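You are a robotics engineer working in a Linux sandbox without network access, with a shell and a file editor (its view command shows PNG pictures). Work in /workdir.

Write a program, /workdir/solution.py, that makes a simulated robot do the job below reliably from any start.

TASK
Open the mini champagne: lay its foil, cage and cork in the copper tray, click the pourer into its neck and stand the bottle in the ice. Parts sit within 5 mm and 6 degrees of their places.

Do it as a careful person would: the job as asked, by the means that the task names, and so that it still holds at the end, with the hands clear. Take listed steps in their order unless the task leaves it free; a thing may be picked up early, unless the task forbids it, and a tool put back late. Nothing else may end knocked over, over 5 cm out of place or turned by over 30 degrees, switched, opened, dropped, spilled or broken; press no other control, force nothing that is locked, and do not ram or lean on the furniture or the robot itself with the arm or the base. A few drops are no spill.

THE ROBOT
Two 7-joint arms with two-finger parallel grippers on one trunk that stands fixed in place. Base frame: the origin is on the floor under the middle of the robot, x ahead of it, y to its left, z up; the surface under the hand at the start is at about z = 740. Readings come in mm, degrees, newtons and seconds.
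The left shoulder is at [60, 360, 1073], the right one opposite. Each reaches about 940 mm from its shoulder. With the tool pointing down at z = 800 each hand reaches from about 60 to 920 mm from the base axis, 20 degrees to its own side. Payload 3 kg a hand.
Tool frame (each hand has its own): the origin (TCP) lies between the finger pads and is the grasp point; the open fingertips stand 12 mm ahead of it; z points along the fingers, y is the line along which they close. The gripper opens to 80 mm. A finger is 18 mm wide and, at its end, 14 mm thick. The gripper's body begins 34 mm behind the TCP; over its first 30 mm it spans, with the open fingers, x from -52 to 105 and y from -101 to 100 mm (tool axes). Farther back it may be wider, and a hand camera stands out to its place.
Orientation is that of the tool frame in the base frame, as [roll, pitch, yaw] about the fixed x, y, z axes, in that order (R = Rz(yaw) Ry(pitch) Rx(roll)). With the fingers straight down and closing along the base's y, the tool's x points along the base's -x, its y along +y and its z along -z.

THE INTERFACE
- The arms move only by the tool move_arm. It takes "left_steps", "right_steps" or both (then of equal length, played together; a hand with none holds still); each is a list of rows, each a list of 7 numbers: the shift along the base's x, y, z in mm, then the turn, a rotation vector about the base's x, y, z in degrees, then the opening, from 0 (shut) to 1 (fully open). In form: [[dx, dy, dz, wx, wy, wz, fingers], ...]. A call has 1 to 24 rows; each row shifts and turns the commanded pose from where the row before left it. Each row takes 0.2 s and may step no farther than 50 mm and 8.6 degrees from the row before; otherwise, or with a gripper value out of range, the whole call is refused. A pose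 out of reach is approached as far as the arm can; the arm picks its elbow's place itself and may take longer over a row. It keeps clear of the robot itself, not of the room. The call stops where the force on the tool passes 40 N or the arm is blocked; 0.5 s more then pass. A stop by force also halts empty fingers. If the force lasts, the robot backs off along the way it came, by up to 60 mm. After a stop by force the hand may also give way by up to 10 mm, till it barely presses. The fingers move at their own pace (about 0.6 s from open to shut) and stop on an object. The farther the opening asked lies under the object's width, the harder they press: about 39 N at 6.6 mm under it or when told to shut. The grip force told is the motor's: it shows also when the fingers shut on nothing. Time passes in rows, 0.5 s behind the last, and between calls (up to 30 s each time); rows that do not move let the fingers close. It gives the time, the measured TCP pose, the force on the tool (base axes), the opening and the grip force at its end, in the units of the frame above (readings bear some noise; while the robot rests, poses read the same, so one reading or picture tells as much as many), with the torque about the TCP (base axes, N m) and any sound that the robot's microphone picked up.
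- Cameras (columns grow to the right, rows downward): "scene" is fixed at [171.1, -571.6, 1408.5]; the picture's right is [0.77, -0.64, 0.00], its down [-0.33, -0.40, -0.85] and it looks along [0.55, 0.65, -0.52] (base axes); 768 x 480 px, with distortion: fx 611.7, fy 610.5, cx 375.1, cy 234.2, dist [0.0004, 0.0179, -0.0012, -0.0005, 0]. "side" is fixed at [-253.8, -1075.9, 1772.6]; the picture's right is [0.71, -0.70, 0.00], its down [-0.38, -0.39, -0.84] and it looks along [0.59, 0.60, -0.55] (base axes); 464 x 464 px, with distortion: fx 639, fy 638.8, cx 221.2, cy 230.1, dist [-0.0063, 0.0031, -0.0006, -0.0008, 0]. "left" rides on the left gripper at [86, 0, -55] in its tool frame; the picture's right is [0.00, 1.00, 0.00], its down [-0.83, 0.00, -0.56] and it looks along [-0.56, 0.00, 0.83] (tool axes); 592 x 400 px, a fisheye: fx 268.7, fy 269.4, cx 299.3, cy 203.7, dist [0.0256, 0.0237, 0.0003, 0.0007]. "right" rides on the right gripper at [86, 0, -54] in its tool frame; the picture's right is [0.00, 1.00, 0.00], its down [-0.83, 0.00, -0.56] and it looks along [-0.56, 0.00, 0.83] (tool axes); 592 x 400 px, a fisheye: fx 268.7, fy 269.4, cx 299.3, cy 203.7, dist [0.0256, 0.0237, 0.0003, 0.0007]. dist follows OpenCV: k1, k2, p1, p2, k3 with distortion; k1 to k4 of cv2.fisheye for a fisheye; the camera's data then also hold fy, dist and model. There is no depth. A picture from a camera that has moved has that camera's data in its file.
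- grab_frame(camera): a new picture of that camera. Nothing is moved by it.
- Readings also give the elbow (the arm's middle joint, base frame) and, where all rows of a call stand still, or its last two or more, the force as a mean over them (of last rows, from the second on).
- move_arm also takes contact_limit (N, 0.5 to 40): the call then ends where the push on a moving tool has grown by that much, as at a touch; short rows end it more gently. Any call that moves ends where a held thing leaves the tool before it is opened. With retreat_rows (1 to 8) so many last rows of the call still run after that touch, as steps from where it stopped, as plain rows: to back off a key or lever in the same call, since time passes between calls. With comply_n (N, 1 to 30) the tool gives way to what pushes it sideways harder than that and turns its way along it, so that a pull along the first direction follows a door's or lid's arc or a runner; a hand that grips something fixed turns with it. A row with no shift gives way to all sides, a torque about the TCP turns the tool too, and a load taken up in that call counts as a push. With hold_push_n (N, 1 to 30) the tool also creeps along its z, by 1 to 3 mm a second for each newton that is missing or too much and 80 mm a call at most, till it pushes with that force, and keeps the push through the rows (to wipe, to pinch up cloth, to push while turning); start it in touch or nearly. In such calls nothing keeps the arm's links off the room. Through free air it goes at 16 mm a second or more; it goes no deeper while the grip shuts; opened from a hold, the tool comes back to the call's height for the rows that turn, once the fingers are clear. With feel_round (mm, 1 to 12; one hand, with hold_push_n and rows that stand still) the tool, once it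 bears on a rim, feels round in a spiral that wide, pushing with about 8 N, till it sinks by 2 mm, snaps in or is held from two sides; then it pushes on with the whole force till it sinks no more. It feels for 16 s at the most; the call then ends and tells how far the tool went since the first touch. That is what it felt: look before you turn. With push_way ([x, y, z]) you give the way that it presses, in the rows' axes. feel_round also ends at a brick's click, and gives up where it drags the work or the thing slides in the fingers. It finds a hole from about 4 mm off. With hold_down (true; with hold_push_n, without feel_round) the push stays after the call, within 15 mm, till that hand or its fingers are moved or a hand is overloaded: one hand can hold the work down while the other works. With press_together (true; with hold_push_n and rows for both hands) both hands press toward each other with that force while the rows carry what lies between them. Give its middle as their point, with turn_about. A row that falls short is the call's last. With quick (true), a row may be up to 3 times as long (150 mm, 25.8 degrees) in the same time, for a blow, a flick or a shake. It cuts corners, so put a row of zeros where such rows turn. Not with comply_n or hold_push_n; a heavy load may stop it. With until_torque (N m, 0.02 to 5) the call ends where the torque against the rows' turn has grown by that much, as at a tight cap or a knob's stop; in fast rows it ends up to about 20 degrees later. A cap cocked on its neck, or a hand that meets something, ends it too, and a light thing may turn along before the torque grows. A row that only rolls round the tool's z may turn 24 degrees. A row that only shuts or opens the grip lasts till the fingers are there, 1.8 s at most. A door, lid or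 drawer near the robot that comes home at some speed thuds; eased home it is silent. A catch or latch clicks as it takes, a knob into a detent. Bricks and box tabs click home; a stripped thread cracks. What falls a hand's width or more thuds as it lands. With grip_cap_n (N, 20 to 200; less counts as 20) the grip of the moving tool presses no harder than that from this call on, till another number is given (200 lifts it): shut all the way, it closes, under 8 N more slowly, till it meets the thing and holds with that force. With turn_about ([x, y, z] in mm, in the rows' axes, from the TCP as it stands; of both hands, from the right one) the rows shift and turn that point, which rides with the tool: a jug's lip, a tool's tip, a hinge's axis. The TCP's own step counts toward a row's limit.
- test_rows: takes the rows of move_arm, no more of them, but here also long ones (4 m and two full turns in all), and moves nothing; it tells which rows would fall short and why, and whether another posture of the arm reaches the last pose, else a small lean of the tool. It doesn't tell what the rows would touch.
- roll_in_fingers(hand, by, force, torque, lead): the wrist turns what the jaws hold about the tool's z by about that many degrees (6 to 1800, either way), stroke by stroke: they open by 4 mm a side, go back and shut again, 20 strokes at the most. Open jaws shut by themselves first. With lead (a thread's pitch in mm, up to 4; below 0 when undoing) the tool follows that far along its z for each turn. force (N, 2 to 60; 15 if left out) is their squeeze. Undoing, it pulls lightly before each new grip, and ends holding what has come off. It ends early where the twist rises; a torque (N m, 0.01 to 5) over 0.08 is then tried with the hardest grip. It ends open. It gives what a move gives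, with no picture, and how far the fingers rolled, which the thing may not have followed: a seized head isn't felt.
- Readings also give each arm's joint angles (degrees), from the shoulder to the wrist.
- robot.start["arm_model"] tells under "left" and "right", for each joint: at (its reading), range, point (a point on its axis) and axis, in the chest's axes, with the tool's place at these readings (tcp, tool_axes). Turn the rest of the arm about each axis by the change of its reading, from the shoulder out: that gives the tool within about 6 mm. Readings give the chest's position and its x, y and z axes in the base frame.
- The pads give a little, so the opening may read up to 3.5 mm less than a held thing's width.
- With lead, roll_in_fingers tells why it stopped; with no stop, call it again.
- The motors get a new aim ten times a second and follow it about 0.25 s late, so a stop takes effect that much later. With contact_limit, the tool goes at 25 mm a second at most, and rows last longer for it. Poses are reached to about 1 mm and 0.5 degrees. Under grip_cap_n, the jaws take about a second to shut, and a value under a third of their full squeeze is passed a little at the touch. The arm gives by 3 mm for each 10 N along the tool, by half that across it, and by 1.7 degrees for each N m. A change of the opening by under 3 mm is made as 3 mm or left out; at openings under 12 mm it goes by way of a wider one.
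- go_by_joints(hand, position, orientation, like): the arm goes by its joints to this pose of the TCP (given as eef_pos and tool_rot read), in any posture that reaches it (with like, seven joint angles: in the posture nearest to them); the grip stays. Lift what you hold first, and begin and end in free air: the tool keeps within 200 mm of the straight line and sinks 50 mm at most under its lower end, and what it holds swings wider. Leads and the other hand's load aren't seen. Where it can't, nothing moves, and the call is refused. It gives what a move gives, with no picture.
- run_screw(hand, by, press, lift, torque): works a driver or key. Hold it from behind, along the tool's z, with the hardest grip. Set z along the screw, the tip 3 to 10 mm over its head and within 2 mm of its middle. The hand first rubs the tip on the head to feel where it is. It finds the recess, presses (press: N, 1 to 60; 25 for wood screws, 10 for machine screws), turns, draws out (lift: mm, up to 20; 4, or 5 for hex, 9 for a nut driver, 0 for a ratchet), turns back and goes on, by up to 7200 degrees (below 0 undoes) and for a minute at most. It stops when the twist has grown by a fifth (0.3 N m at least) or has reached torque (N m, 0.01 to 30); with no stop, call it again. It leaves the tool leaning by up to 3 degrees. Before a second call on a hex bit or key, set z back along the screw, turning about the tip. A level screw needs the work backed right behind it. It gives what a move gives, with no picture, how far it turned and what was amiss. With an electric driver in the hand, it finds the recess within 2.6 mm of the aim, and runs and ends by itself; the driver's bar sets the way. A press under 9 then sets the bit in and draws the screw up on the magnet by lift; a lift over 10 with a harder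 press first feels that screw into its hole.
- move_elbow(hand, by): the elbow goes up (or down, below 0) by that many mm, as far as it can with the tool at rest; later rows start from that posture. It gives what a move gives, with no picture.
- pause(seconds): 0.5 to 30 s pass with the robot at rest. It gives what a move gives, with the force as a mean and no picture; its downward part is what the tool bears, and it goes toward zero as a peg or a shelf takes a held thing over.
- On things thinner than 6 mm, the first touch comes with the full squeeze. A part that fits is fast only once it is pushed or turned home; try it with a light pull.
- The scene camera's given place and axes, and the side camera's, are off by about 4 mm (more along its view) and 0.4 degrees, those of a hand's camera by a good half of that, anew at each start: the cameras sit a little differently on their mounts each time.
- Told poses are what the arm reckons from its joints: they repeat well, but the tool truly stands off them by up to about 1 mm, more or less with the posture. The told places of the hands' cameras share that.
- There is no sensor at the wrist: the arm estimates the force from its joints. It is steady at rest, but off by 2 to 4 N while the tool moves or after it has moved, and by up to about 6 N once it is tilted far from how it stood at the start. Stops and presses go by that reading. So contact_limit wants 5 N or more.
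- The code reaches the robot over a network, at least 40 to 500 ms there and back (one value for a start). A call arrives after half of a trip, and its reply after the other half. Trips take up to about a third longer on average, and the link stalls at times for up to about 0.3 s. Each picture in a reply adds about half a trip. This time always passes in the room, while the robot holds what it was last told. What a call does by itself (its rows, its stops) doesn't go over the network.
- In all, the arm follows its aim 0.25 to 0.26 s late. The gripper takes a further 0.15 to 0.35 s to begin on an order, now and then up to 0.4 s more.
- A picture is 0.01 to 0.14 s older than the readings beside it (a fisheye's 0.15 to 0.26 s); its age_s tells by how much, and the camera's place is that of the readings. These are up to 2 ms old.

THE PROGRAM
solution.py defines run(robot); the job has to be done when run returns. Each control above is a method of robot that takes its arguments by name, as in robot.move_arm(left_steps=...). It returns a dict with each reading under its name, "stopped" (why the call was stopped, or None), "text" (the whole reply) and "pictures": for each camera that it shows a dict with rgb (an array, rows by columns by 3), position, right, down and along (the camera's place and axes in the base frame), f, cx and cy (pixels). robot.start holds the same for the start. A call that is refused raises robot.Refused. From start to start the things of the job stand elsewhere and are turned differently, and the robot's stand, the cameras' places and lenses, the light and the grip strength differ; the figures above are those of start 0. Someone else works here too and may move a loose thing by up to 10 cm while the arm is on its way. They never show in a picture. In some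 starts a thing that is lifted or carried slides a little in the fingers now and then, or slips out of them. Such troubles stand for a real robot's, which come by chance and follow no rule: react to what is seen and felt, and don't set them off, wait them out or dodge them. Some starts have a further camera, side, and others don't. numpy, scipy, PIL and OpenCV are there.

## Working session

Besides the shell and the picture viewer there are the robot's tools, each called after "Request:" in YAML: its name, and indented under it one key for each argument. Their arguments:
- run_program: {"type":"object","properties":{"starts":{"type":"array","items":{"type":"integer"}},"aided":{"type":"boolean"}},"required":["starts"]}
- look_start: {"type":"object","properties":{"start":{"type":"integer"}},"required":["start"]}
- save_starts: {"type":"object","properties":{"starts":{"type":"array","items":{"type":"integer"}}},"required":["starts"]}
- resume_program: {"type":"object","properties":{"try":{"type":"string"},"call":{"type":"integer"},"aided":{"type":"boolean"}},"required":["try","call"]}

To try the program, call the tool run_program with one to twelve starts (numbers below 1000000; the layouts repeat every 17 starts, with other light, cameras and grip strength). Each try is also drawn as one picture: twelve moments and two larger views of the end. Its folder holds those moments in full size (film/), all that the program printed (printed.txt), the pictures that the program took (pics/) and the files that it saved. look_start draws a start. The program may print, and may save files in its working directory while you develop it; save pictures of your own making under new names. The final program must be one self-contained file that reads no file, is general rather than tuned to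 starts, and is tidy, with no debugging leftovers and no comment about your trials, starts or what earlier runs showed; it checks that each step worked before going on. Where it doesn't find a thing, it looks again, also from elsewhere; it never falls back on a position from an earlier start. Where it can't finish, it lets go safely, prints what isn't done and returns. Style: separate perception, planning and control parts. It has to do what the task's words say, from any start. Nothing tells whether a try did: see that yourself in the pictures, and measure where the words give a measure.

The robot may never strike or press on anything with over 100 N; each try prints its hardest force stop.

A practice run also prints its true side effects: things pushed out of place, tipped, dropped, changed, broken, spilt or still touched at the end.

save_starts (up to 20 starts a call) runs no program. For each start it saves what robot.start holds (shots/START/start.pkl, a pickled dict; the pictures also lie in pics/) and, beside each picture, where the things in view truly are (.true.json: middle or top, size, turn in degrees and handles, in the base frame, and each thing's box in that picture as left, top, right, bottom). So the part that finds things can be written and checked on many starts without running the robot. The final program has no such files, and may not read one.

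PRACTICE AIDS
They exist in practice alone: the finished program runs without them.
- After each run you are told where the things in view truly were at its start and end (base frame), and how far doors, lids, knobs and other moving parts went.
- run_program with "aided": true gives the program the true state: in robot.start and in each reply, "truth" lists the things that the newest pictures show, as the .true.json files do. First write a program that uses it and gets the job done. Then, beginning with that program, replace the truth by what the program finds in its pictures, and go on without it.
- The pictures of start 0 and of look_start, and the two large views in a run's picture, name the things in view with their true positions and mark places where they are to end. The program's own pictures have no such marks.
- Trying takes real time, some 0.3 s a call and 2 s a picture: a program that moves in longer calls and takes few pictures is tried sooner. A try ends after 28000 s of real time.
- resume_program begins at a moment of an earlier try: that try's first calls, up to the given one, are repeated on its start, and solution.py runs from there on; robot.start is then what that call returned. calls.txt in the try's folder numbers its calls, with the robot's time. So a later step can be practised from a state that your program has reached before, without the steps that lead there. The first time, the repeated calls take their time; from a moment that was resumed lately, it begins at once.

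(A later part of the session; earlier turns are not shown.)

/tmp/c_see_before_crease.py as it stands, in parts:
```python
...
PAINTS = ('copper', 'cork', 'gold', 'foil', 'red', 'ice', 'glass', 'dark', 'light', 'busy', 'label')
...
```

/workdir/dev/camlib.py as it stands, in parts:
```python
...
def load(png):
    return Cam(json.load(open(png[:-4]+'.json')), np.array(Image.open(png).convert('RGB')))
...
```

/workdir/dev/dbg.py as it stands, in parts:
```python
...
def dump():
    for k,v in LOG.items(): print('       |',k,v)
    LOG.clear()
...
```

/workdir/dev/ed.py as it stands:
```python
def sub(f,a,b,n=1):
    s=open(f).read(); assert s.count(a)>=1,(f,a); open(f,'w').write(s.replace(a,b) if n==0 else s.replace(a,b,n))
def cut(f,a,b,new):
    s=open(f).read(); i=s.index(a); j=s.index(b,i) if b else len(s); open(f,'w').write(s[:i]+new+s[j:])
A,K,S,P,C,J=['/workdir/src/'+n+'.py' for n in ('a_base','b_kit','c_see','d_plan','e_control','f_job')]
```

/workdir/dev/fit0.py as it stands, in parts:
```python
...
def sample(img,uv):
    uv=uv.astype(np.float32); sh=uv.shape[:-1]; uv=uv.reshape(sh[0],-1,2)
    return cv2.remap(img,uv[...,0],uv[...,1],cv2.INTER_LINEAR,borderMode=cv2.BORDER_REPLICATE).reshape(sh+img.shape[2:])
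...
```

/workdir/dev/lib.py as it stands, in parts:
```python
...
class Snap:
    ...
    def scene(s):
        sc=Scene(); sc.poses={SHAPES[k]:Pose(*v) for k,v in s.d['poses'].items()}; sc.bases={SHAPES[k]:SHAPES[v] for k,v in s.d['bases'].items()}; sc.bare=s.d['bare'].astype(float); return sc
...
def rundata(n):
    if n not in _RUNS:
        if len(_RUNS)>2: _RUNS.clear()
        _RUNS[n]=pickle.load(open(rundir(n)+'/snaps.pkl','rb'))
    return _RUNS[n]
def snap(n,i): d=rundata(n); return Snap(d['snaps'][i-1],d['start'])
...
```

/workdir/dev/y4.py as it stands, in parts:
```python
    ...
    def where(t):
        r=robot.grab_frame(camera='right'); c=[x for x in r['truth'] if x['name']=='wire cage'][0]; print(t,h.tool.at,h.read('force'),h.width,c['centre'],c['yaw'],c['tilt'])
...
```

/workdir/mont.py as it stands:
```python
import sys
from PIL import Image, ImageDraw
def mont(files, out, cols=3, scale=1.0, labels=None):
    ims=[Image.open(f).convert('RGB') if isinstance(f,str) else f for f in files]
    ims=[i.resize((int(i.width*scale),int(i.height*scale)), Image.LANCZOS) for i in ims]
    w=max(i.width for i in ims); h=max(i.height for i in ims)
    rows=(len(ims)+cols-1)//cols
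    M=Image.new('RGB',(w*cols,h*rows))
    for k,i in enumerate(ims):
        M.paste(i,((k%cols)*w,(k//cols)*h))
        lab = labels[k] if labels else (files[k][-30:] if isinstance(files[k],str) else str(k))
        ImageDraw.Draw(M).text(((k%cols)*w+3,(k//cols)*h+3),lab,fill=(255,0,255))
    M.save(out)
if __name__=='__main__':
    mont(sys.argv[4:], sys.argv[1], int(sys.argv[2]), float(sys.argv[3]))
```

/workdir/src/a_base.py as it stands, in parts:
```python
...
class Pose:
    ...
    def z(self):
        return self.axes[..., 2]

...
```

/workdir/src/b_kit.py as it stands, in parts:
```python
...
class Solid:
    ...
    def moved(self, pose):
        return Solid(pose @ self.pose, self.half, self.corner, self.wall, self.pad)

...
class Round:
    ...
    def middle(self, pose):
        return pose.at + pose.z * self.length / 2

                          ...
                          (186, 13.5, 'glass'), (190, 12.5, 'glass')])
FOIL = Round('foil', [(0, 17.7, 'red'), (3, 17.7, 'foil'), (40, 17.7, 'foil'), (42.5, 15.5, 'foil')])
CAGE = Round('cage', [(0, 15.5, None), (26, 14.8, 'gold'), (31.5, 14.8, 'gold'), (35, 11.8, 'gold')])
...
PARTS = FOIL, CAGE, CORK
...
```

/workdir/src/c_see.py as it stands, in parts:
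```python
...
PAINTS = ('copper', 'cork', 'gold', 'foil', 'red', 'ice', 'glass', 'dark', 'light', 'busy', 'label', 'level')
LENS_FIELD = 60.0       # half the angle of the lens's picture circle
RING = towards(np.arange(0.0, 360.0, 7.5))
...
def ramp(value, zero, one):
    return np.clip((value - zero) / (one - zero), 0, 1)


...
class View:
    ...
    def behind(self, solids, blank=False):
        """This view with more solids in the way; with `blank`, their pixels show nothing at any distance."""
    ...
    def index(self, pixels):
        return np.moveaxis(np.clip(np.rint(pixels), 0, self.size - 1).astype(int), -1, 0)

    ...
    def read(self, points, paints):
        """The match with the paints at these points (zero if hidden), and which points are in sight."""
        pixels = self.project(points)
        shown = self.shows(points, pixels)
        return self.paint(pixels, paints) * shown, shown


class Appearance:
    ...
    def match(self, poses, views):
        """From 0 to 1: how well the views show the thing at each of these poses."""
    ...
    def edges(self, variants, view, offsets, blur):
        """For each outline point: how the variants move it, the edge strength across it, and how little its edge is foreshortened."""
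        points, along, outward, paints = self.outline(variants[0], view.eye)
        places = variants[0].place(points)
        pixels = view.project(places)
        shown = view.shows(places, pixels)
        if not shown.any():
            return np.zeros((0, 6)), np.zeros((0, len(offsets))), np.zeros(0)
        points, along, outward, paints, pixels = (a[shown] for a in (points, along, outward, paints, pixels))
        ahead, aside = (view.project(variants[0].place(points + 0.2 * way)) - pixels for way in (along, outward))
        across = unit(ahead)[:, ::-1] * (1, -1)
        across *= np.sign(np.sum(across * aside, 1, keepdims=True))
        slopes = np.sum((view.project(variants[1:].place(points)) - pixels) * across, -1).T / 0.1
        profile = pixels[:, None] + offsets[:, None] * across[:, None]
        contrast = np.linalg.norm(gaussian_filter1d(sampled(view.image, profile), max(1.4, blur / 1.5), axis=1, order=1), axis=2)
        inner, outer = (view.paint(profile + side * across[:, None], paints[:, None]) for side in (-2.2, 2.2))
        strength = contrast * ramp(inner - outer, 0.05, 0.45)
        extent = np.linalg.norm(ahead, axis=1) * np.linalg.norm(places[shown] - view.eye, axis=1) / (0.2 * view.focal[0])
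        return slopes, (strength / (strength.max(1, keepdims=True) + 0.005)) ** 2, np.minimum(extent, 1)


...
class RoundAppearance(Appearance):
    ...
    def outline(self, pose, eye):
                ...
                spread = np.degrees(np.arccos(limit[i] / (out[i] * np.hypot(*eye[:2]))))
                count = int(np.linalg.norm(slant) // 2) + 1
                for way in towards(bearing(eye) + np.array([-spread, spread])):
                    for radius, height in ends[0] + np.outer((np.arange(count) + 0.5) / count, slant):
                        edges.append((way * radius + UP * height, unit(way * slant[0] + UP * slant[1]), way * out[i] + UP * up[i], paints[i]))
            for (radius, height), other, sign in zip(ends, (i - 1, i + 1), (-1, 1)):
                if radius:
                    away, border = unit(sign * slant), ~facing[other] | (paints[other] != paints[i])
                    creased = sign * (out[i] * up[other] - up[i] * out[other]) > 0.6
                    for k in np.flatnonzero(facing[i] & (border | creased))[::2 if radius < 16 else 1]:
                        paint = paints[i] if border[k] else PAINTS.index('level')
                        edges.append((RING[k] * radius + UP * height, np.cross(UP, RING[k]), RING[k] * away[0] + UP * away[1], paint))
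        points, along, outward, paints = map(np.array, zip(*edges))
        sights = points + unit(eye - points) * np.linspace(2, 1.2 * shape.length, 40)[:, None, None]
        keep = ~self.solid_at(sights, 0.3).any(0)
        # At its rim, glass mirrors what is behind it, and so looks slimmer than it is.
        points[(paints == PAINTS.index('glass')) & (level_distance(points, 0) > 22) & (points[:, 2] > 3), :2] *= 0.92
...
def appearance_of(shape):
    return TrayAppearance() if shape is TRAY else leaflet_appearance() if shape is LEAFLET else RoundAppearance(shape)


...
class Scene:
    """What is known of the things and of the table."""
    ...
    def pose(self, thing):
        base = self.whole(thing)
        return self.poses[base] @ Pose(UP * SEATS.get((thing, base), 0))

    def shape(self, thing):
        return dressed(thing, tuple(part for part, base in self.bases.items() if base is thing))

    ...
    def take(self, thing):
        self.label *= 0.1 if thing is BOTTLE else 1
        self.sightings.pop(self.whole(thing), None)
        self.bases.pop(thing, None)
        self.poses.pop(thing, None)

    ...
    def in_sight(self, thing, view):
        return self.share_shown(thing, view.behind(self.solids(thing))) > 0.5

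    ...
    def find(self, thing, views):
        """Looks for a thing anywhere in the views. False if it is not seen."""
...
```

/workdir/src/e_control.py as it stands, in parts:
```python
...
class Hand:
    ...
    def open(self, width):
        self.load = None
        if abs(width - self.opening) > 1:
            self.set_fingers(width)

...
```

View /tmp/a.png

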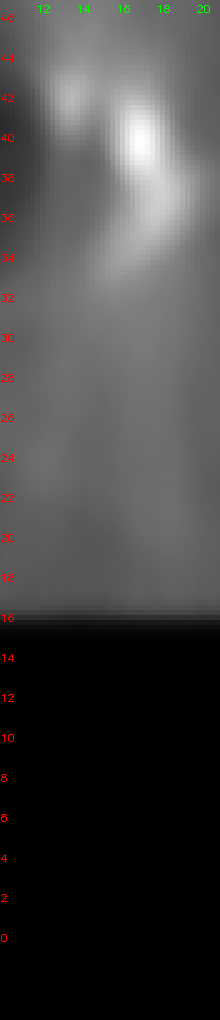

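```bash
cd /workdir/dev && export OMP_NUM_THREADS=1 OPENBLAS_NUM_THREADS=1 && cat > /tmp/e.py <<'E'
from ed import *
sub(K,"(40, 17.7, 'foil'), (42.5, 15.5, 'foil')])","(36.2, 17.7, 'foil'), (40, 16.7, 'foil'), (42, 13.5, 'foil')])")
sub(S,"creased = sign * (out[i] * up[other] - up[i] * out[other]) > 0.6","creased = sign > 0 and out[i] * up[other] - up[i] * out[other] > 0.22")
sub(S,"""        strength = contrast * ramp(inner - outer, 0.05, 0.45)
""","""        strength = contrast * ramp(np.where(paints[:, None] == PAINTS.index('level'), np.abs(inner - outer), inner - outer), 0.05, 0.45)
""")
E
PYTHONPATH=. python /tmp/e.py; python q24.py | tail -45; cat prof3.py; ls
```

```text
(40, 110) 24 cork 240.6 35.6 9.7 [-9.2 -2.7 -0.1] [ 0.1 -0.3 -1. ] 0.5 0.9 0.9
(40, 114) 23 foil 173.6 40.2 4.0 [-1.5 -0.5 -0. ] [-1.6 -4.5  1. ] 0.7 0.6 0.4
(40, 114) 23 cage 148.4 23.3 4.1 [-1.3 -0.3  1.1] [-2.5 -4.2  1. ] 0.8 0.6 0.4
(40, 114) 41 cork 250.9 38.2 10.2 [-10.2   0.2   0. ] [-0.1 -0.7 -1.4] 0.5 0.9 0.8
(40, 119) 11 foil 153.9 23.3 3.1 [ 0.  -1.9 -0.5] [-2.   0.6 -0.7] 0.6 0.7 0.7
(40, 119) 39 foil 190.1 73.4 7.9 [ 8.4 -1.2 -1.2] [ 0.6 -2.2 -0.4] 0.8 0.8 0.6
(40, 119) 41 foil 191.4 73.6 7.1 [ 7.6 -1.1 -1.2] [ 0.7 -2.5 -0.5] 0.7 0.8 0.6
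(48, 125) 24 cork 242.1 33.8 7.5 [-8.9 -0.9 -0. ] [-1.4 -0.6 -1.2] 0.4 1.0 0.8
foil 0 17 part [0.5 0.5 0. ] [0.9 1.2 0.5] tray [-0.   0.6 -0.2] [1.1 1.2 0.5]
foil 20 21 part [-0.3 -0.2  0. ] [1.1 1.  0.5] tray [-0.6 -0.  -0.8] [0.9 1.  0.4]
foil 40 44 part [-0.9 -0.6  0. ] [1.1 0.7 0.3] tray [-0.8 -0.3 -1. ] [0.7 1.  0.5]
foil 55 16 part [ 0.3 -0.8 -0.4] [3.1 0.7 0.5] tray [-0.7 -0.6 -0.9] [0.7 0.8 0.5]
cage 0 2 part [-1.5 -1.   1.4] [0.3 0.1 0. ] tray [-1.6 -0.9 -0.6] [0.  0.  0.1]
cage 20 26 part [-1.2 -0.2  1. ] [1.2 0.8 0.3] tray [-1.  -0.3 -0.9] [1.1 1.3 0.6]
cage 40 31 part [-0.7 -0.7  0.6] [1.2 0.8 0.2] tray [-0.8 -0.2 -1.1] [0.6 0.7 0.4]
cage 55 15 part [-0.3 -0.7  0.3] [0.9 0.7 0.2] tray [-0.8 -0.6 -0.7] [0.9 0.8 0.3]
cork 0 9 part [ 0.  -0.9  0.2] [1.  1.  0.2] tray [ 0.1 -0.2 -0. ] [1.1 1.2 0.4]
cork 20 32 part [-2.3 -0.7  0.1] [2.5 0.7 0.2] tray [-0.9 -0.  -1. ] [0.7 0.6 0.3]
cork 40 15 part [-2.  -0.3  0.3] [1.1 0.3 0.1] tray [-1.2  0.2 -1. ] [0.8 0.4 0.5]
cork 55 4 part [-1.3 -0.5  0.1] [0.6 0.5 0.2] tray [-0.6 -1.2 -0.6] [0.2 1.5 0.3]
exec(open('lib.py').read())
from collections import defaultdict
res=defaultdict(list); errs=defaultdict(list)
for d in sorted(glob.glob('../runs/040*')+glob.glob('../runs/038*')):
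    run=(int(d[8:11]),int(d.split('start')[1]))
    try: S=rundata(run)['snaps']
    except Exception: continue
    for k,x in enumerate(S):
        t=x['truth'].get('bottle')
        if k<3 or not t or 'bottle' not in x['poses'] or t.get('tilt',0)>1 or t['centre'][2]>837: continue
        s=snap(run,k+1); sc=s.scene(); true=Pose([*t['centre'][:2],740]); v=s.view
        if s.load: v=v.behind(Load(s.load,s.held,None).solids(s.tool))
        dist=np.linalg.norm(v.eye-true.at-150*UP)
        if dist>330 or not sc.in_sight(BOTTLE,v): continue
        if t.get('tilt',0)==1 and x['side']=='right' and x['reading']['left_width']<60: continue
        sc.sightings={}
        if not sc.confirm(BOTTLE,v): continue
        p=sc.poses[BOTTLE]; u=unit((true.at-v.eye)*(1,1,0)); e=p.at+p.z*(83 if s.side=='left' else 185)-true.at
        errs[s.side,len([b for b in x['bases'].values() if b=='bottle']),dist>220].append([e@u,e@np.cross(UP,u),p.at[2]-740])
        v=v.behind(sc.solids(BOTTLE)); app=appearance_of(sc.shape(BOTTLE))
        pts,along,out,paints=app.outline(true,v.eye); pl=true.place(pts); shown=v.shows(pl,v.project(pl))
        offs=np.arange(-9,9.1,.5); variants=true@Pose(np.zeros((7,3)))
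        sl,st=app.edges(variants,v,offs,1.0)
        if dist>220: continue
        for P,al,row in zip(pts[shown],along[shown],st):
            if row.max()<.4: continue
            mm=offs[row.argmax()]*np.linalg.norm(true.at+P-v.eye)/270
            res[('side',int(P[2]//8*8)) if abs(al[2])>.5 else ('ring',round(P[2],1),round(np.hypot(*P[:2]),1))].append(mm)
if len(sys.argv)<2:
  for k in sorted(res): 
    if len(res[k])>25: print(k,len(res[k]),np.percentile(res[k],[25,50,75]).round(1),end=' | ')
print()
for k in sorted(errs): print(k,len(errs[k]),'mean',np.mean(errs[k],0).round(1),'sd',np.std(errs[k],0).round(1))
cal.pkl
camlib.py
cmp.py
col.py
dbg.py
ed.py
f1.py
f2.py
fing.py
fit0.py
hand.py
k1.py
k2.py
kin.py
lay.py
leaf.py
leaf2.py
lib.py
mount.py
p1.py
p2.py
p3.py
p4.py
p5.py
p6.py
prof.py
prof2.py
prof3.py
q1.py
q10.py
q11.py
q12.py
q13.py
q14.py
q15.py
q1all.sh
q2.py
q20.py
q21.py
q22.py
q23.py
q24.py
q25.py
q26.py
q27.py
q3.py
q4.py
q5.py
q6.py
q7.py
q8.py
q9.py
reach.py
room.py
score.py
sect.npy
sect.pkl
tail.py
v.py
v1.py
v2.py
v3.py
v4.py
w1.py
w10.py
w11.py
w12.py
w13.py
w14.py
w15.py
w2.py
w3.py
w4.py
w5.py
w6.py
w7.py
w8.py
w9.py
wire.pkl
wire.py
wire0.py
wire2.py
wire3.py
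wire4.py
wire5.py
x1.py
x2.py
x3.py
x4.py
x5.py
x6.py
x7.py
x8.py
x9.py
xlib.py
y1.py
y2.py
y20.py
y21.py
y3.py
y4.py
y5.py
y6.py
```

```bash
cd /workdir/dev && export OMP_NUM_THREADS=1 OPENBLAS_NUM_THREADS=1 && cat > /tmp/e.py <<'E'
from ed import *
sub(S,"creased = sign > 0 and out[i] * up[other] - up[i] * out[other] > 0.22","creased = sign > 0 and out[i] * up[other] - up[i] * out[other] > 0.22 and PAINTS[paints[i]] in METALS")
sub(S,"LENS_FIELD = 60.0","METALS = ('copper', 'gold', 'foil')     # their brightness changes sharply at every crease\nLENS_FIELD = 60.0")
sub('prof3.py',"sl,st=app.edges(variants,v,offs,1.0)","sl,st,_=app.edges(variants,v,offs,1.0)")
E
PYTHONPATH=. python /tmp/e.py; (python q24.py | tail -22) & python prof3.py x; wait
```

```text
(40, 114) 23 foil 173.6 40.2 4.0 [-1.5 -0.5 -0. ] [-1.6 -4.5  1. ] 0.7 0.6 0.4
(40, 114) 23 cage 148.4 23.3 4.1 [-1.3 -0.3  1.1] [-2.5 -4.2  1. ] 0.8 0.6 0.4
(40, 119) 11 foil 153.9 23.3 3.1 [ 0.  -1.9 -0.5] [-2.   0.6 -0.7] 0.6 0.7 0.7
(40, 119) 39 foil 190.1 73.4 7.9 [ 8.4 -1.2 -1.2] [ 0.6 -2.2 -0.4] 0.8 0.8 0.6
(40, 119) 41 foil 191.4 73.6 7.1 [ 7.6 -1.1 -1.2] [ 0.7 -2.5 -0.5] 0.7 0.8 0.6
(48, 125) 29 cork 332.6 15.8 4.4 [-2.5  1.   0. ] [ 1.1 -1.5  0.3] 0.6 0.9 0.6
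foil 0 17 part [0.5 0.5 0. ] [0.9 1.2 0.5] tray [-0.   0.6 -0.2] [1.1 1.2 0.5]
foil 20 21 part [-0.3 -0.2  0. ] [1.1 1.  0.5] tray [-0.6 -0.  -0.8] [0.9 1.  0.4]
foil 40 44 part [-0.9 -0.6  0. ] [1.1 0.7 0.3] tray [-0.8 -0.3 -1. ] [0.7 1.  0.5]
foil 55 16 part [ 0.3 -0.8 -0.4] [3.1 0.7 0.5] tray [-0.7 -0.6 -0.9] [0.7 0.8 0.5]
cage 0 2 part [-1.5 -1.   1.4] [0.3 0.1 0. ] tray [-1.6 -0.9 -0.6] [0.  0.  0.1]
cage 20 26 part [-1.2 -0.2  1. ] [1.2 0.8 0.3] tray [-1.  -0.3 -0.9] [1.1 1.3 0.6]
cage 40 31 part [-0.7 -0.7  0.6] [1.2 0.8 0.2] tray [-0.8 -0.2 -1.1] [0.6 0.7 0.4]
cage 55 15 part [-0.3 -0.7  0.3] [0.9 0.7 0.2] tray [-0.8 -0.6 -0.7] [0.9 0.8 0.3]
cork 0 9 part [ 0.  -0.4  0. ] [1.5 1.  0. ] tray [ 0.1 -0.2 -0. ] [1.1 1.2 0.4]
cork 20 32 part [-1.2 -0.6  0. ] [0.9 0.6 0.1] tray [-0.9 -0.  -1. ] [0.7 0.6 0.3]
cork 40 15 part [-1.  -0.3  0. ] [1.4 0.3 0.1] tray [-1.2  0.2 -1. ] [0.8 0.4 0.5]
cork 55 4 part [-0.8 -0.5  0. ] [0.8 0.5 0.3] tray [-0.6 -1.2 -0.6] [0.2 1.5 0.3]

('left', 3, np.False_) 31 mean [ 0.3 -0.1  0.7] sd [0.9 1.  0.7]
('right', 0, np.False_) 12 mean [-0.7 -0.3  0.1] sd [0.8 1.1 0.1]
('right', 0, np.True_) 1 mean [-3.3 -0.1  0.4] sd [0. 0. 0.]
('right', 1, np.False_) 63 mean [-0.1 -0.1  0.2] sd [0.9 0.8 0.2]
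('right', 1, np.True_) 30 mean [-0.9 -0.8 -0.4] sd [1.3 0.6 0.3]
('right', 2, np.False_) 7 mean [-0.9  0.3  0.3] sd [0.6 0.7 0.1]
('right', 2, np.True_) 7 mean [-1.7 -1.3  0.5] sd [0.9 1.  0.5]
('right', 3, np.False_) 8 mean [-0.6 -0.3  0.5] sd [1.4 0.8 0.2]
('right', 3, np.True_) 2 mean [-0.4 -2.   0.3] sd [0.3 0.  0.2]
```

```bash
cd /workdir/dev && export OMP_NUM_THREADS=1 OPENBLAS_NUM_THREADS=1 && cat > q28.py <<'E'
exec(open('lib.py').read())
import random
random.seed(int(sys.argv[1])); out=[]
runs=[(40,s) for s in (110,112,113,114,116,117,119,120,121)]+[(48,s) for s in (111,112,113,118,122,125)]
rec=[]
_r=Scene.refine
def r(self,thing,pose,views):
    p,s=_r(self,thing,pose,views); rec.append((p,s,appearance_of(self.shape(thing)).match(p[None],views)[0])); return p,s
Scene.refine=r
for run in runs[int(sys.argv[1])::2]:
    S=rundata(run)['snaps']
    ks=[k for k,x in enumerate(S) if x['side']=='right' and 'tray' in x['poses'] and 'bottle' in x['poses'] and not x['load']]
    for k in random.sample(ks,min(len(ks),9)):
        s=snap(run,k+1)
        for p in PARTS:
            sc=s.scene(); loose=p in sc.poses; known=sc.poses.get(p); v=s.view
            seen=loose and sc.in_sight(p,v)
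            if p in sc.bases: v=v.behind([x.moved(sc.pose(p)) for x in p.solids],blank=True)
            elif not loose: continue
            sc.take(p); rec.clear(); ok=sc.find(p,[v])
            for q,sup,m in rec:
                good=loose and np.linalg.norm(p.middle(q)-p.middle(known))<8 and (q.z@known.z>.9)
                near=loose and np.linalg.norm(p.middle(q)-p.middle(known))<25
                out.append((run,k+1,p.name,'good' if good else 'near' if near else 'false',round(sup,2),round(m,2),bool(ok and np.allclose(p.middle(sc.poses[p])[:2],p.middle(q)[:2],atol=.8)),round(np.linalg.norm(q.at-v.eye)),round(q.z[2],1),q.at.round()))
            if seen and not any(o[:4]==(run,k+1,p.name,'good') for o in out): out.append((run,k+1,p.name,'missed',0,0,False,round(np.linalg.norm(known.at-v.eye)),0,None))
pickle.dump(out,open(f'/tmp/o{sys.argv[1]}.pkl','wb'))
E
time (python q28.py 0 & python q28.py 1; wait); cat > /tmp/s.py <<'E'
import pickle,numpy as np
O=pickle.load(open('/tmp/o0.pkl','rb'))+pickle.load(open('/tmp/o1.pkl','rb'))
for p in ('foil','cage','cork'):
    for k in ('good','near','false','missed'):
        R=[o for o in O if o[2]==p and o[3]==k]
        if R: print(p,k,len(R),'chosen',sum(o[6] for o in R),'sup',np.percentile([o[4] for o in R],[0,10,50,90,100]).round(2),'match',np.percentile([o[5] for o in R],[0,10,50,90,100]).round(2))
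for o in O:
    if o[3] in('false','near') and o[6] or o[3]=='missed': print(*o)
E
python /tmp/s.py
```

```text
foil good 53 chosen 51 sup [0.62 0.69 0.78 0.87 0.92] match [0.54 0.84 0.95 1.   1.  ]
foil near 65 chosen 6 sup [0.21 0.29 0.44 0.61 0.88] match [0.42 0.66 0.9  1.   1.  ]
foil false 90 chosen 14 sup [0.   0.18 0.38 0.81 0.95] match [0.09 0.28 0.58 0.87 1.  ]
foil missed 6 chosen 0 sup [0. 0. 0. 0. 0.] match [0. 0. 0. 0. 0.]
cage good 32 chosen 25 sup [0.45 0.67 0.75 0.79 0.82] match [0.32 0.55 0.84 0.96 1.  ]
cage near 29 chosen 8 sup [0.08 0.39 0.63 0.69 0.78] match [0.58 0.72 0.94 0.98 1.  ]
cage false 116 chosen 40 sup [0.07 0.26 0.54 0.76 0.93] match [-0.28  0.03  0.52  0.88  1.  ]
cage missed 15 chosen 0 sup [0. 0. 0. 0. 0.] match [0. 0. 0. 0. 0.]
cork good 52 chosen 38 sup [0.5  0.73 0.83 0.96 1.  ] match [0.15 0.96 1.   1.   1.  ]
cork near 116 chosen 21 sup [0.23 0.34 0.62 0.9  1.  ] match [0.25 0.78 0.9  1.   1.  ]
cork false 29 chosen 12 sup [0.33 0.42 0.65 0.96 1.  ] match [-0.35  0.02  0.37  0.97  1.  ]
cork missed 6 chosen 0 sup [0. 0. 0. 0. 0.] match [0. 0. 0. 0. 0.]
(40, 110) 22 cork false 0.82 0.98 True 246 1.0 [ 718. -192.  744.]
(40, 110) 24 cage near 0.63 0.94 True 280 -0.0 [ 795. -237.  759.]
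(40, 110) 24 cage missed 0 0 False 297 0 None
(40, 110) 17 foil false 0.56 0.52 True 330 0.0 [ 765. -207.  761.]
(40, 110) 17 foil missed 0 0 False 393 0 None
(40, 110) 17 cage missed 0 0 False 345 0 None
(40, 110) 16 foil false 0.81 0.09 True 348 -1.0 [ 824. -548.  783.]
(40, 110) 16 cage false 0.76 0.92 True 313 1.0 [ 787. -507.  740.]
(40, 110) 12 cage false 0.69 0.09 True 518 -0.2 [274.  11. 758.]
(40, 110) 29 cage false 0.74 -0.08 True 333 0.0 [ 812. -189.  759.]
(40, 110) 29 cork near 1.0 1.0 True 342 1.0 [ 745. -197.  744.]
(40, 113) 19 foil near 0.62 0.99 True 350 1.0 [ 792. -122.  744.]
(40, 113) 19 foil missed 0 0 False 360 0 None
(40, 113) 19 cork near 0.8 1.0 True 171 1.0 [ 599. -313.  739.]
(40, 116) 17 foil near 0.78 0.6 True 564 1.0 [ 823. -184.  744.]
(40, 116) 17 cage false 0.4 0.31 True 280 -0.0 [519. 162. 756.]
(40, 116) 16 foil near 0.88 0.69 True 570 1.0 [ 828. -187.  744.]
(40, 116) 16 cage false 0.44 0.44 True 282 0.0 [518. 161. 755.]
(40, 116) 24 foil false 0.5 0.41 True 235 0.1 [ 775. -258.  760.]
(40, 116) 24 foil missed 0 0 False 319 0 None
(40, 116) 24 cage missed 0 0 False 297 0 None
(40, 116) 24 cork near 0.35 0.89 True 142 -1.0 [ 592. -205.  774.]
(40, 116) 31 cage near 0.57 0.94 True 279 0.0 [ 819. -246.  759.]
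(40, 119) 12 cage false 0.55 0.44 True 346 0.1 [589. 200. 754.]
(40, 119) 20 foil false 0.8 0.7 True 319 1.0 [ 778. -225.  744.]
(40, 119) 20 foil missed 0 0 False 365 0 None
(40, 119) 20 cage missed 0 0 False 323 0 None
(40, 119) 15 foil false 0.59 0.88 True 881 0.2 [ 774. -627.  754.]
(40, 119) 15 cage false 0.85 0.77 True 891 0.2 [ 814. -623.  753.]
(40, 119) 27 cage near 0.65 0.94 True 297 0.0 [ 788. -241.  759.]
(40, 121) 28 foil near 0.47 0.93 True 343 0.1 [841. -95. 760.]
(40, 121) 17 cork near 0.83 1.0 True 167 1.0 [ 611. -242.  739.]
(40, 121) 7 foil false 0.86 0.6 True 855 -1.0 [ 784. -617.  783.]
(40, 121) 7 cage false 0.88 0.87 True 767 1.0 [ 801. -490.  740.]
(40, 121) 23 cage false 0.8 1.0 True 469 1.0 [ 818. -493.  740.]
(40, 121) 23 cage missed 0 0 False 314 0 None
(40, 121) 15 foil false 0.47 0.57 True 244 -1.0 [ 783. -106.  786.]
(48, 112) 39 cork near 0.81 1.0 True 246 -0.0 [ 705. -201.  758.]
(48, 112) 38 cork near 1.0 0.99 True 334 1.0 [ 721. -206.  744.]
(48, 112) 20 foil near 0.64 1.0 True 348 1.0 [ 776. -185.  744.]
(48, 112) 20 foil missed 0 0 False 367 0 None
(48, 112) 32 cork false 0.65 0.0 True 301 -1.0 [596. -37. 774.]
(48, 118) 9 cork false 0.71 0.44 True 349 -0.0 [585.  -9. 753.]
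(48, 118) 17 foil near 0.71 1.0 True 171 -0.4 [692. -33. 770.]
(48, 118) 17 cork false 0.8 0.06 True 227 -0.1 [606. -21. 754.]
(48, 118) 32 cage near 0.65 0.96 True 253 0.1 [755.  -3. 758.]
(48, 118) 32 cork near 0.41 0.3 True 258 -1.0 [808. -39. 778.]
(48, 118) 21 cork false 0.93 0.02 True 233 -0.0 [601. -19. 754.]
(48, 118) 31 cage false 0.78 1.0 True 616 1.0 [ 764. -547.  740.]
(48, 118) 31 cage missed 0 0 False 330 0 None
(48, 118) 31 cork near 0.95 0.92 True 376 0.2 [827. -51. 754.]
(48, 125) 30 cage near 0.68 0.94 True 266 -0.0 [ 759. -239.  760.]
(48, 125) 30 cage missed 0 0 False 287 0 None
(48, 125) 30 cork near 0.77 0.98 True 237 0.0 [ 710. -198.  756.]
(48, 125) 29 cork near 1.0 1.0 True 349 1.0 [ 727. -187.  744.]
(48, 125) 25 cage false 0.61 0.63 True 241 0.3 [515.  26. 750.]
(40, 112) 18 cage false 0.58 0.4 True 149 0.3 [ 610. -405.  751.]
(40, 112) 18 cork near 0.92 1.0 True 148 0.1 [ 590. -388.  750.]
(40, 112) 18 cork missed 0 0 False 145 0 None
(40, 112) 52 cage false 0.63 0.61 True 467 -0.2 [ 886. -610.  759.]
(40, 112) 13 cage false 0.56 0.52 True 334 0.0 [609. 173. 755.]
(40, 112) 29 cork near 1.0 1.0 True 277 1.0 [ 720. -213.  744.]
(40, 112) 17 cage false 0.4 0.85 True 518 -0.1 [870. 285. 757.]
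(40, 112) 46 cage false 0.93 0.44 True 458 -1.0 [ 809. -164.  775.]
(40, 112) 46 cage missed 0 0 False 614 0 None
(40, 112) 46 cork false 0.96 0.86 True 507 0.1 [ 812. -119.  751.]
(40, 112) 46 cork missed 0 0 False 541 0 None
(40, 112) 45 foil false 0.69 0.87 True 383 1.0 [ 784. -159.  740.]
(40, 112) 45 foil missed 0 0 False 468 0 None
(40, 112) 45 cage false 0.77 0.82 True 358 1.0 [ 790. -217.  740.]
(40, 112) 45 cage missed 0 0 False 485 0 None
(40, 112) 45 cork false 1.0 0.98 True 354 1.0 [ 721. -210.  740.]
(40, 112) 45 cork missed 0 0 False 414 0 None
(40, 112) 34 cage false 0.55 0.47 True 341 0.2 [607. 175. 753.]
(40, 114) 21 cage false 0.67 0.13 True 364 1.0 [680.  -5. 740.]
(40, 114) 37 cage false 0.41 0.07 True 832 -0.0 [968. 520. 756.]
(40, 114) 25 cage false 0.71 0.68 True 388 -1.0 [ 869. -587.  776.]
(40, 114) 25 cage missed 0 0 False 406 0 None
(40, 117) 21 cork near 0.89 1.0 True 326 -0.0 [814.  11. 757.]
(40, 117) 11 cage false 0.62 -0.18 True 398 -0.0 [748. -53. 760.]
(40, 117) 11 cork false 0.42 0.19 True 410 -0.0 [776. -37. 757.]
(40, 117) 18 cork near 0.54 0.97 True 167 1.0 [ 610. -217.  740.]
(40, 117) 9 cage false 0.5 0.2 True 158 -0.0 [732. -15. 759.]
(40, 117) 9 cork false 0.67 0.12 True 159 -0.1 [727. -16. 759.]
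(40, 117) 14 cage near 0.6 0.96 True 333 -0.0 [732.  16. 760.]
(40, 120) 10 cage false 0.75 0.0 True 158 -0.2 [ 891. -188.  764.]
(40, 120) 46 cage false 0.76 0.96 True 502 1.0 [ 828. -612.  740.]
(40, 120) 46 cage missed 0 0 False 314 0 None
(40, 120) 46 cork near 0.83 1.0 True 249 0.0 [ 803. -231.  757.]
(40, 120) 45 cage near 0.78 0.96 True 328 -0.1 [ 878. -225.  761.]
(40, 120) 45 cork near 1.0 0.98 True 339 1.0 [ 815. -236.  744.]
(40, 120) 32 cork near 1.0 0.92 True 469 1.0 [ 815. -241.  744.]
(40, 120) 29 foil false 0.51 0.84 True 836 -1.0 [ 865. -585.  782.]
(40, 120) 29 cage false 0.7 0.59 True 884 1.0 [ 828. -660.  739.]
(40, 120) 29 cage missed 0 0 False 631 0 None
(40, 120) 8 foil false 0.59 0.22 True 353 1.0 [707.  52. 740.]
(40, 120) 8 cage false 0.64 0.84 True 357 -0.0 [755.  63. 756.]
(40, 120) 8 cork false 0.96 -0.09 True 360 -0.0 [624. -67. 754.]
(40, 120) 24 cage false 0.77 0.97 True 502 1.0 [ 829. -612.  740.]
(40, 120) 24 cage missed 0 0 False 313 0 None
(40, 120) 16 cage false 0.53 0.42 True 149 0.3 [ 674. -326.  750.]
(40, 120) 16 cork near 0.93 1.0 True 148 0.1 [ 649. -321.  750.]
(40, 120) 16 cork missed 0 0 False 144 0 None
(48, 111) 11 foil false 0.43 0.69 True 414 -1.0 [ 888. -480.  782.]
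(48, 111) 11 cage false 0.55 0.58 True 616 -1.0 [ 975. -665.  775.]
(48, 111) 6 cage false 0.43 0.64 True 465 1.0 [ 813. -534.  740.]
(48, 111) 9 cage false 0.48 0.48 True 416 0.0 [833. 109. 755.]
(48, 111) 12 cage false 0.52 0.49 True 547 1.0 [ 916. -544.  740.]
(48, 111) 12 cork false 0.64 0.48 True 304 -1.0 [ 820. -111.  778.]
(48, 111) 7 foil false 0.48 0.79 True 519 0.1 [ 888. -503.  756.]
(48, 111) 7 cage false 0.69 0.8 True 474 1.0 [ 848. -459.  740.]
(48, 113) 50 cork near 1.0 0.99 True 322 1.0 [ 728. -131.  744.]
(48, 113) 25 foil false 0.55 0.32 True 198 0.0 [ 779. -145.  762.]
(48, 113) 25 cage false 0.52 0.64 True 371 -1.0 [ 957. -180.  776.]
(48, 113) 25 cork near 0.45 0.99 True 117 -0.0 [ 689. -139.  757.]
(48, 113) 25 cork missed 0 0 False 145 0 None
(48, 113) 46 foil false 0.89 0.9 True 477 -1.0 [ 826. -121.  786.]
(48, 113) 51 cage false 0.76 0.99 True 530 1.0 [ 777. -558.  740.]
(48, 113) 51 cage missed 0 0 False 295 0 None
(48, 122) 7 cage false 0.57 0.72 True 558 0.1 [663. 499. 754.]
(48, 122) 36 cage near 0.68 0.82 True 247 -0.1 [ 651. -107.  762.]
(48, 122) 12 cage false 0.53 -0.1 True 153 -0.2 [697. -96. 762.]
(48, 122) 12 cork false 0.6 0.2 True 139 -1.0 [ 717. -115.  778.]
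(48, 122) 37 cage false 0.65 0.68 True 887 1.0 [ 778. -606.  740.]
(48, 122) 37 cage missed 0 0 False 447 0 None
(48, 122) 23 cage false 0.52 0.17 True 351 1.0 [ 795. -503.  740.]
(48, 122) 23 cork near 0.91 1.0 True 154 0.1 [ 603. -302.  751.]
(48, 122) 23 cork missed 0 0 False 150 0 None
real	1m12.789s
user	2m9.951s
sys	0m4.988s
```

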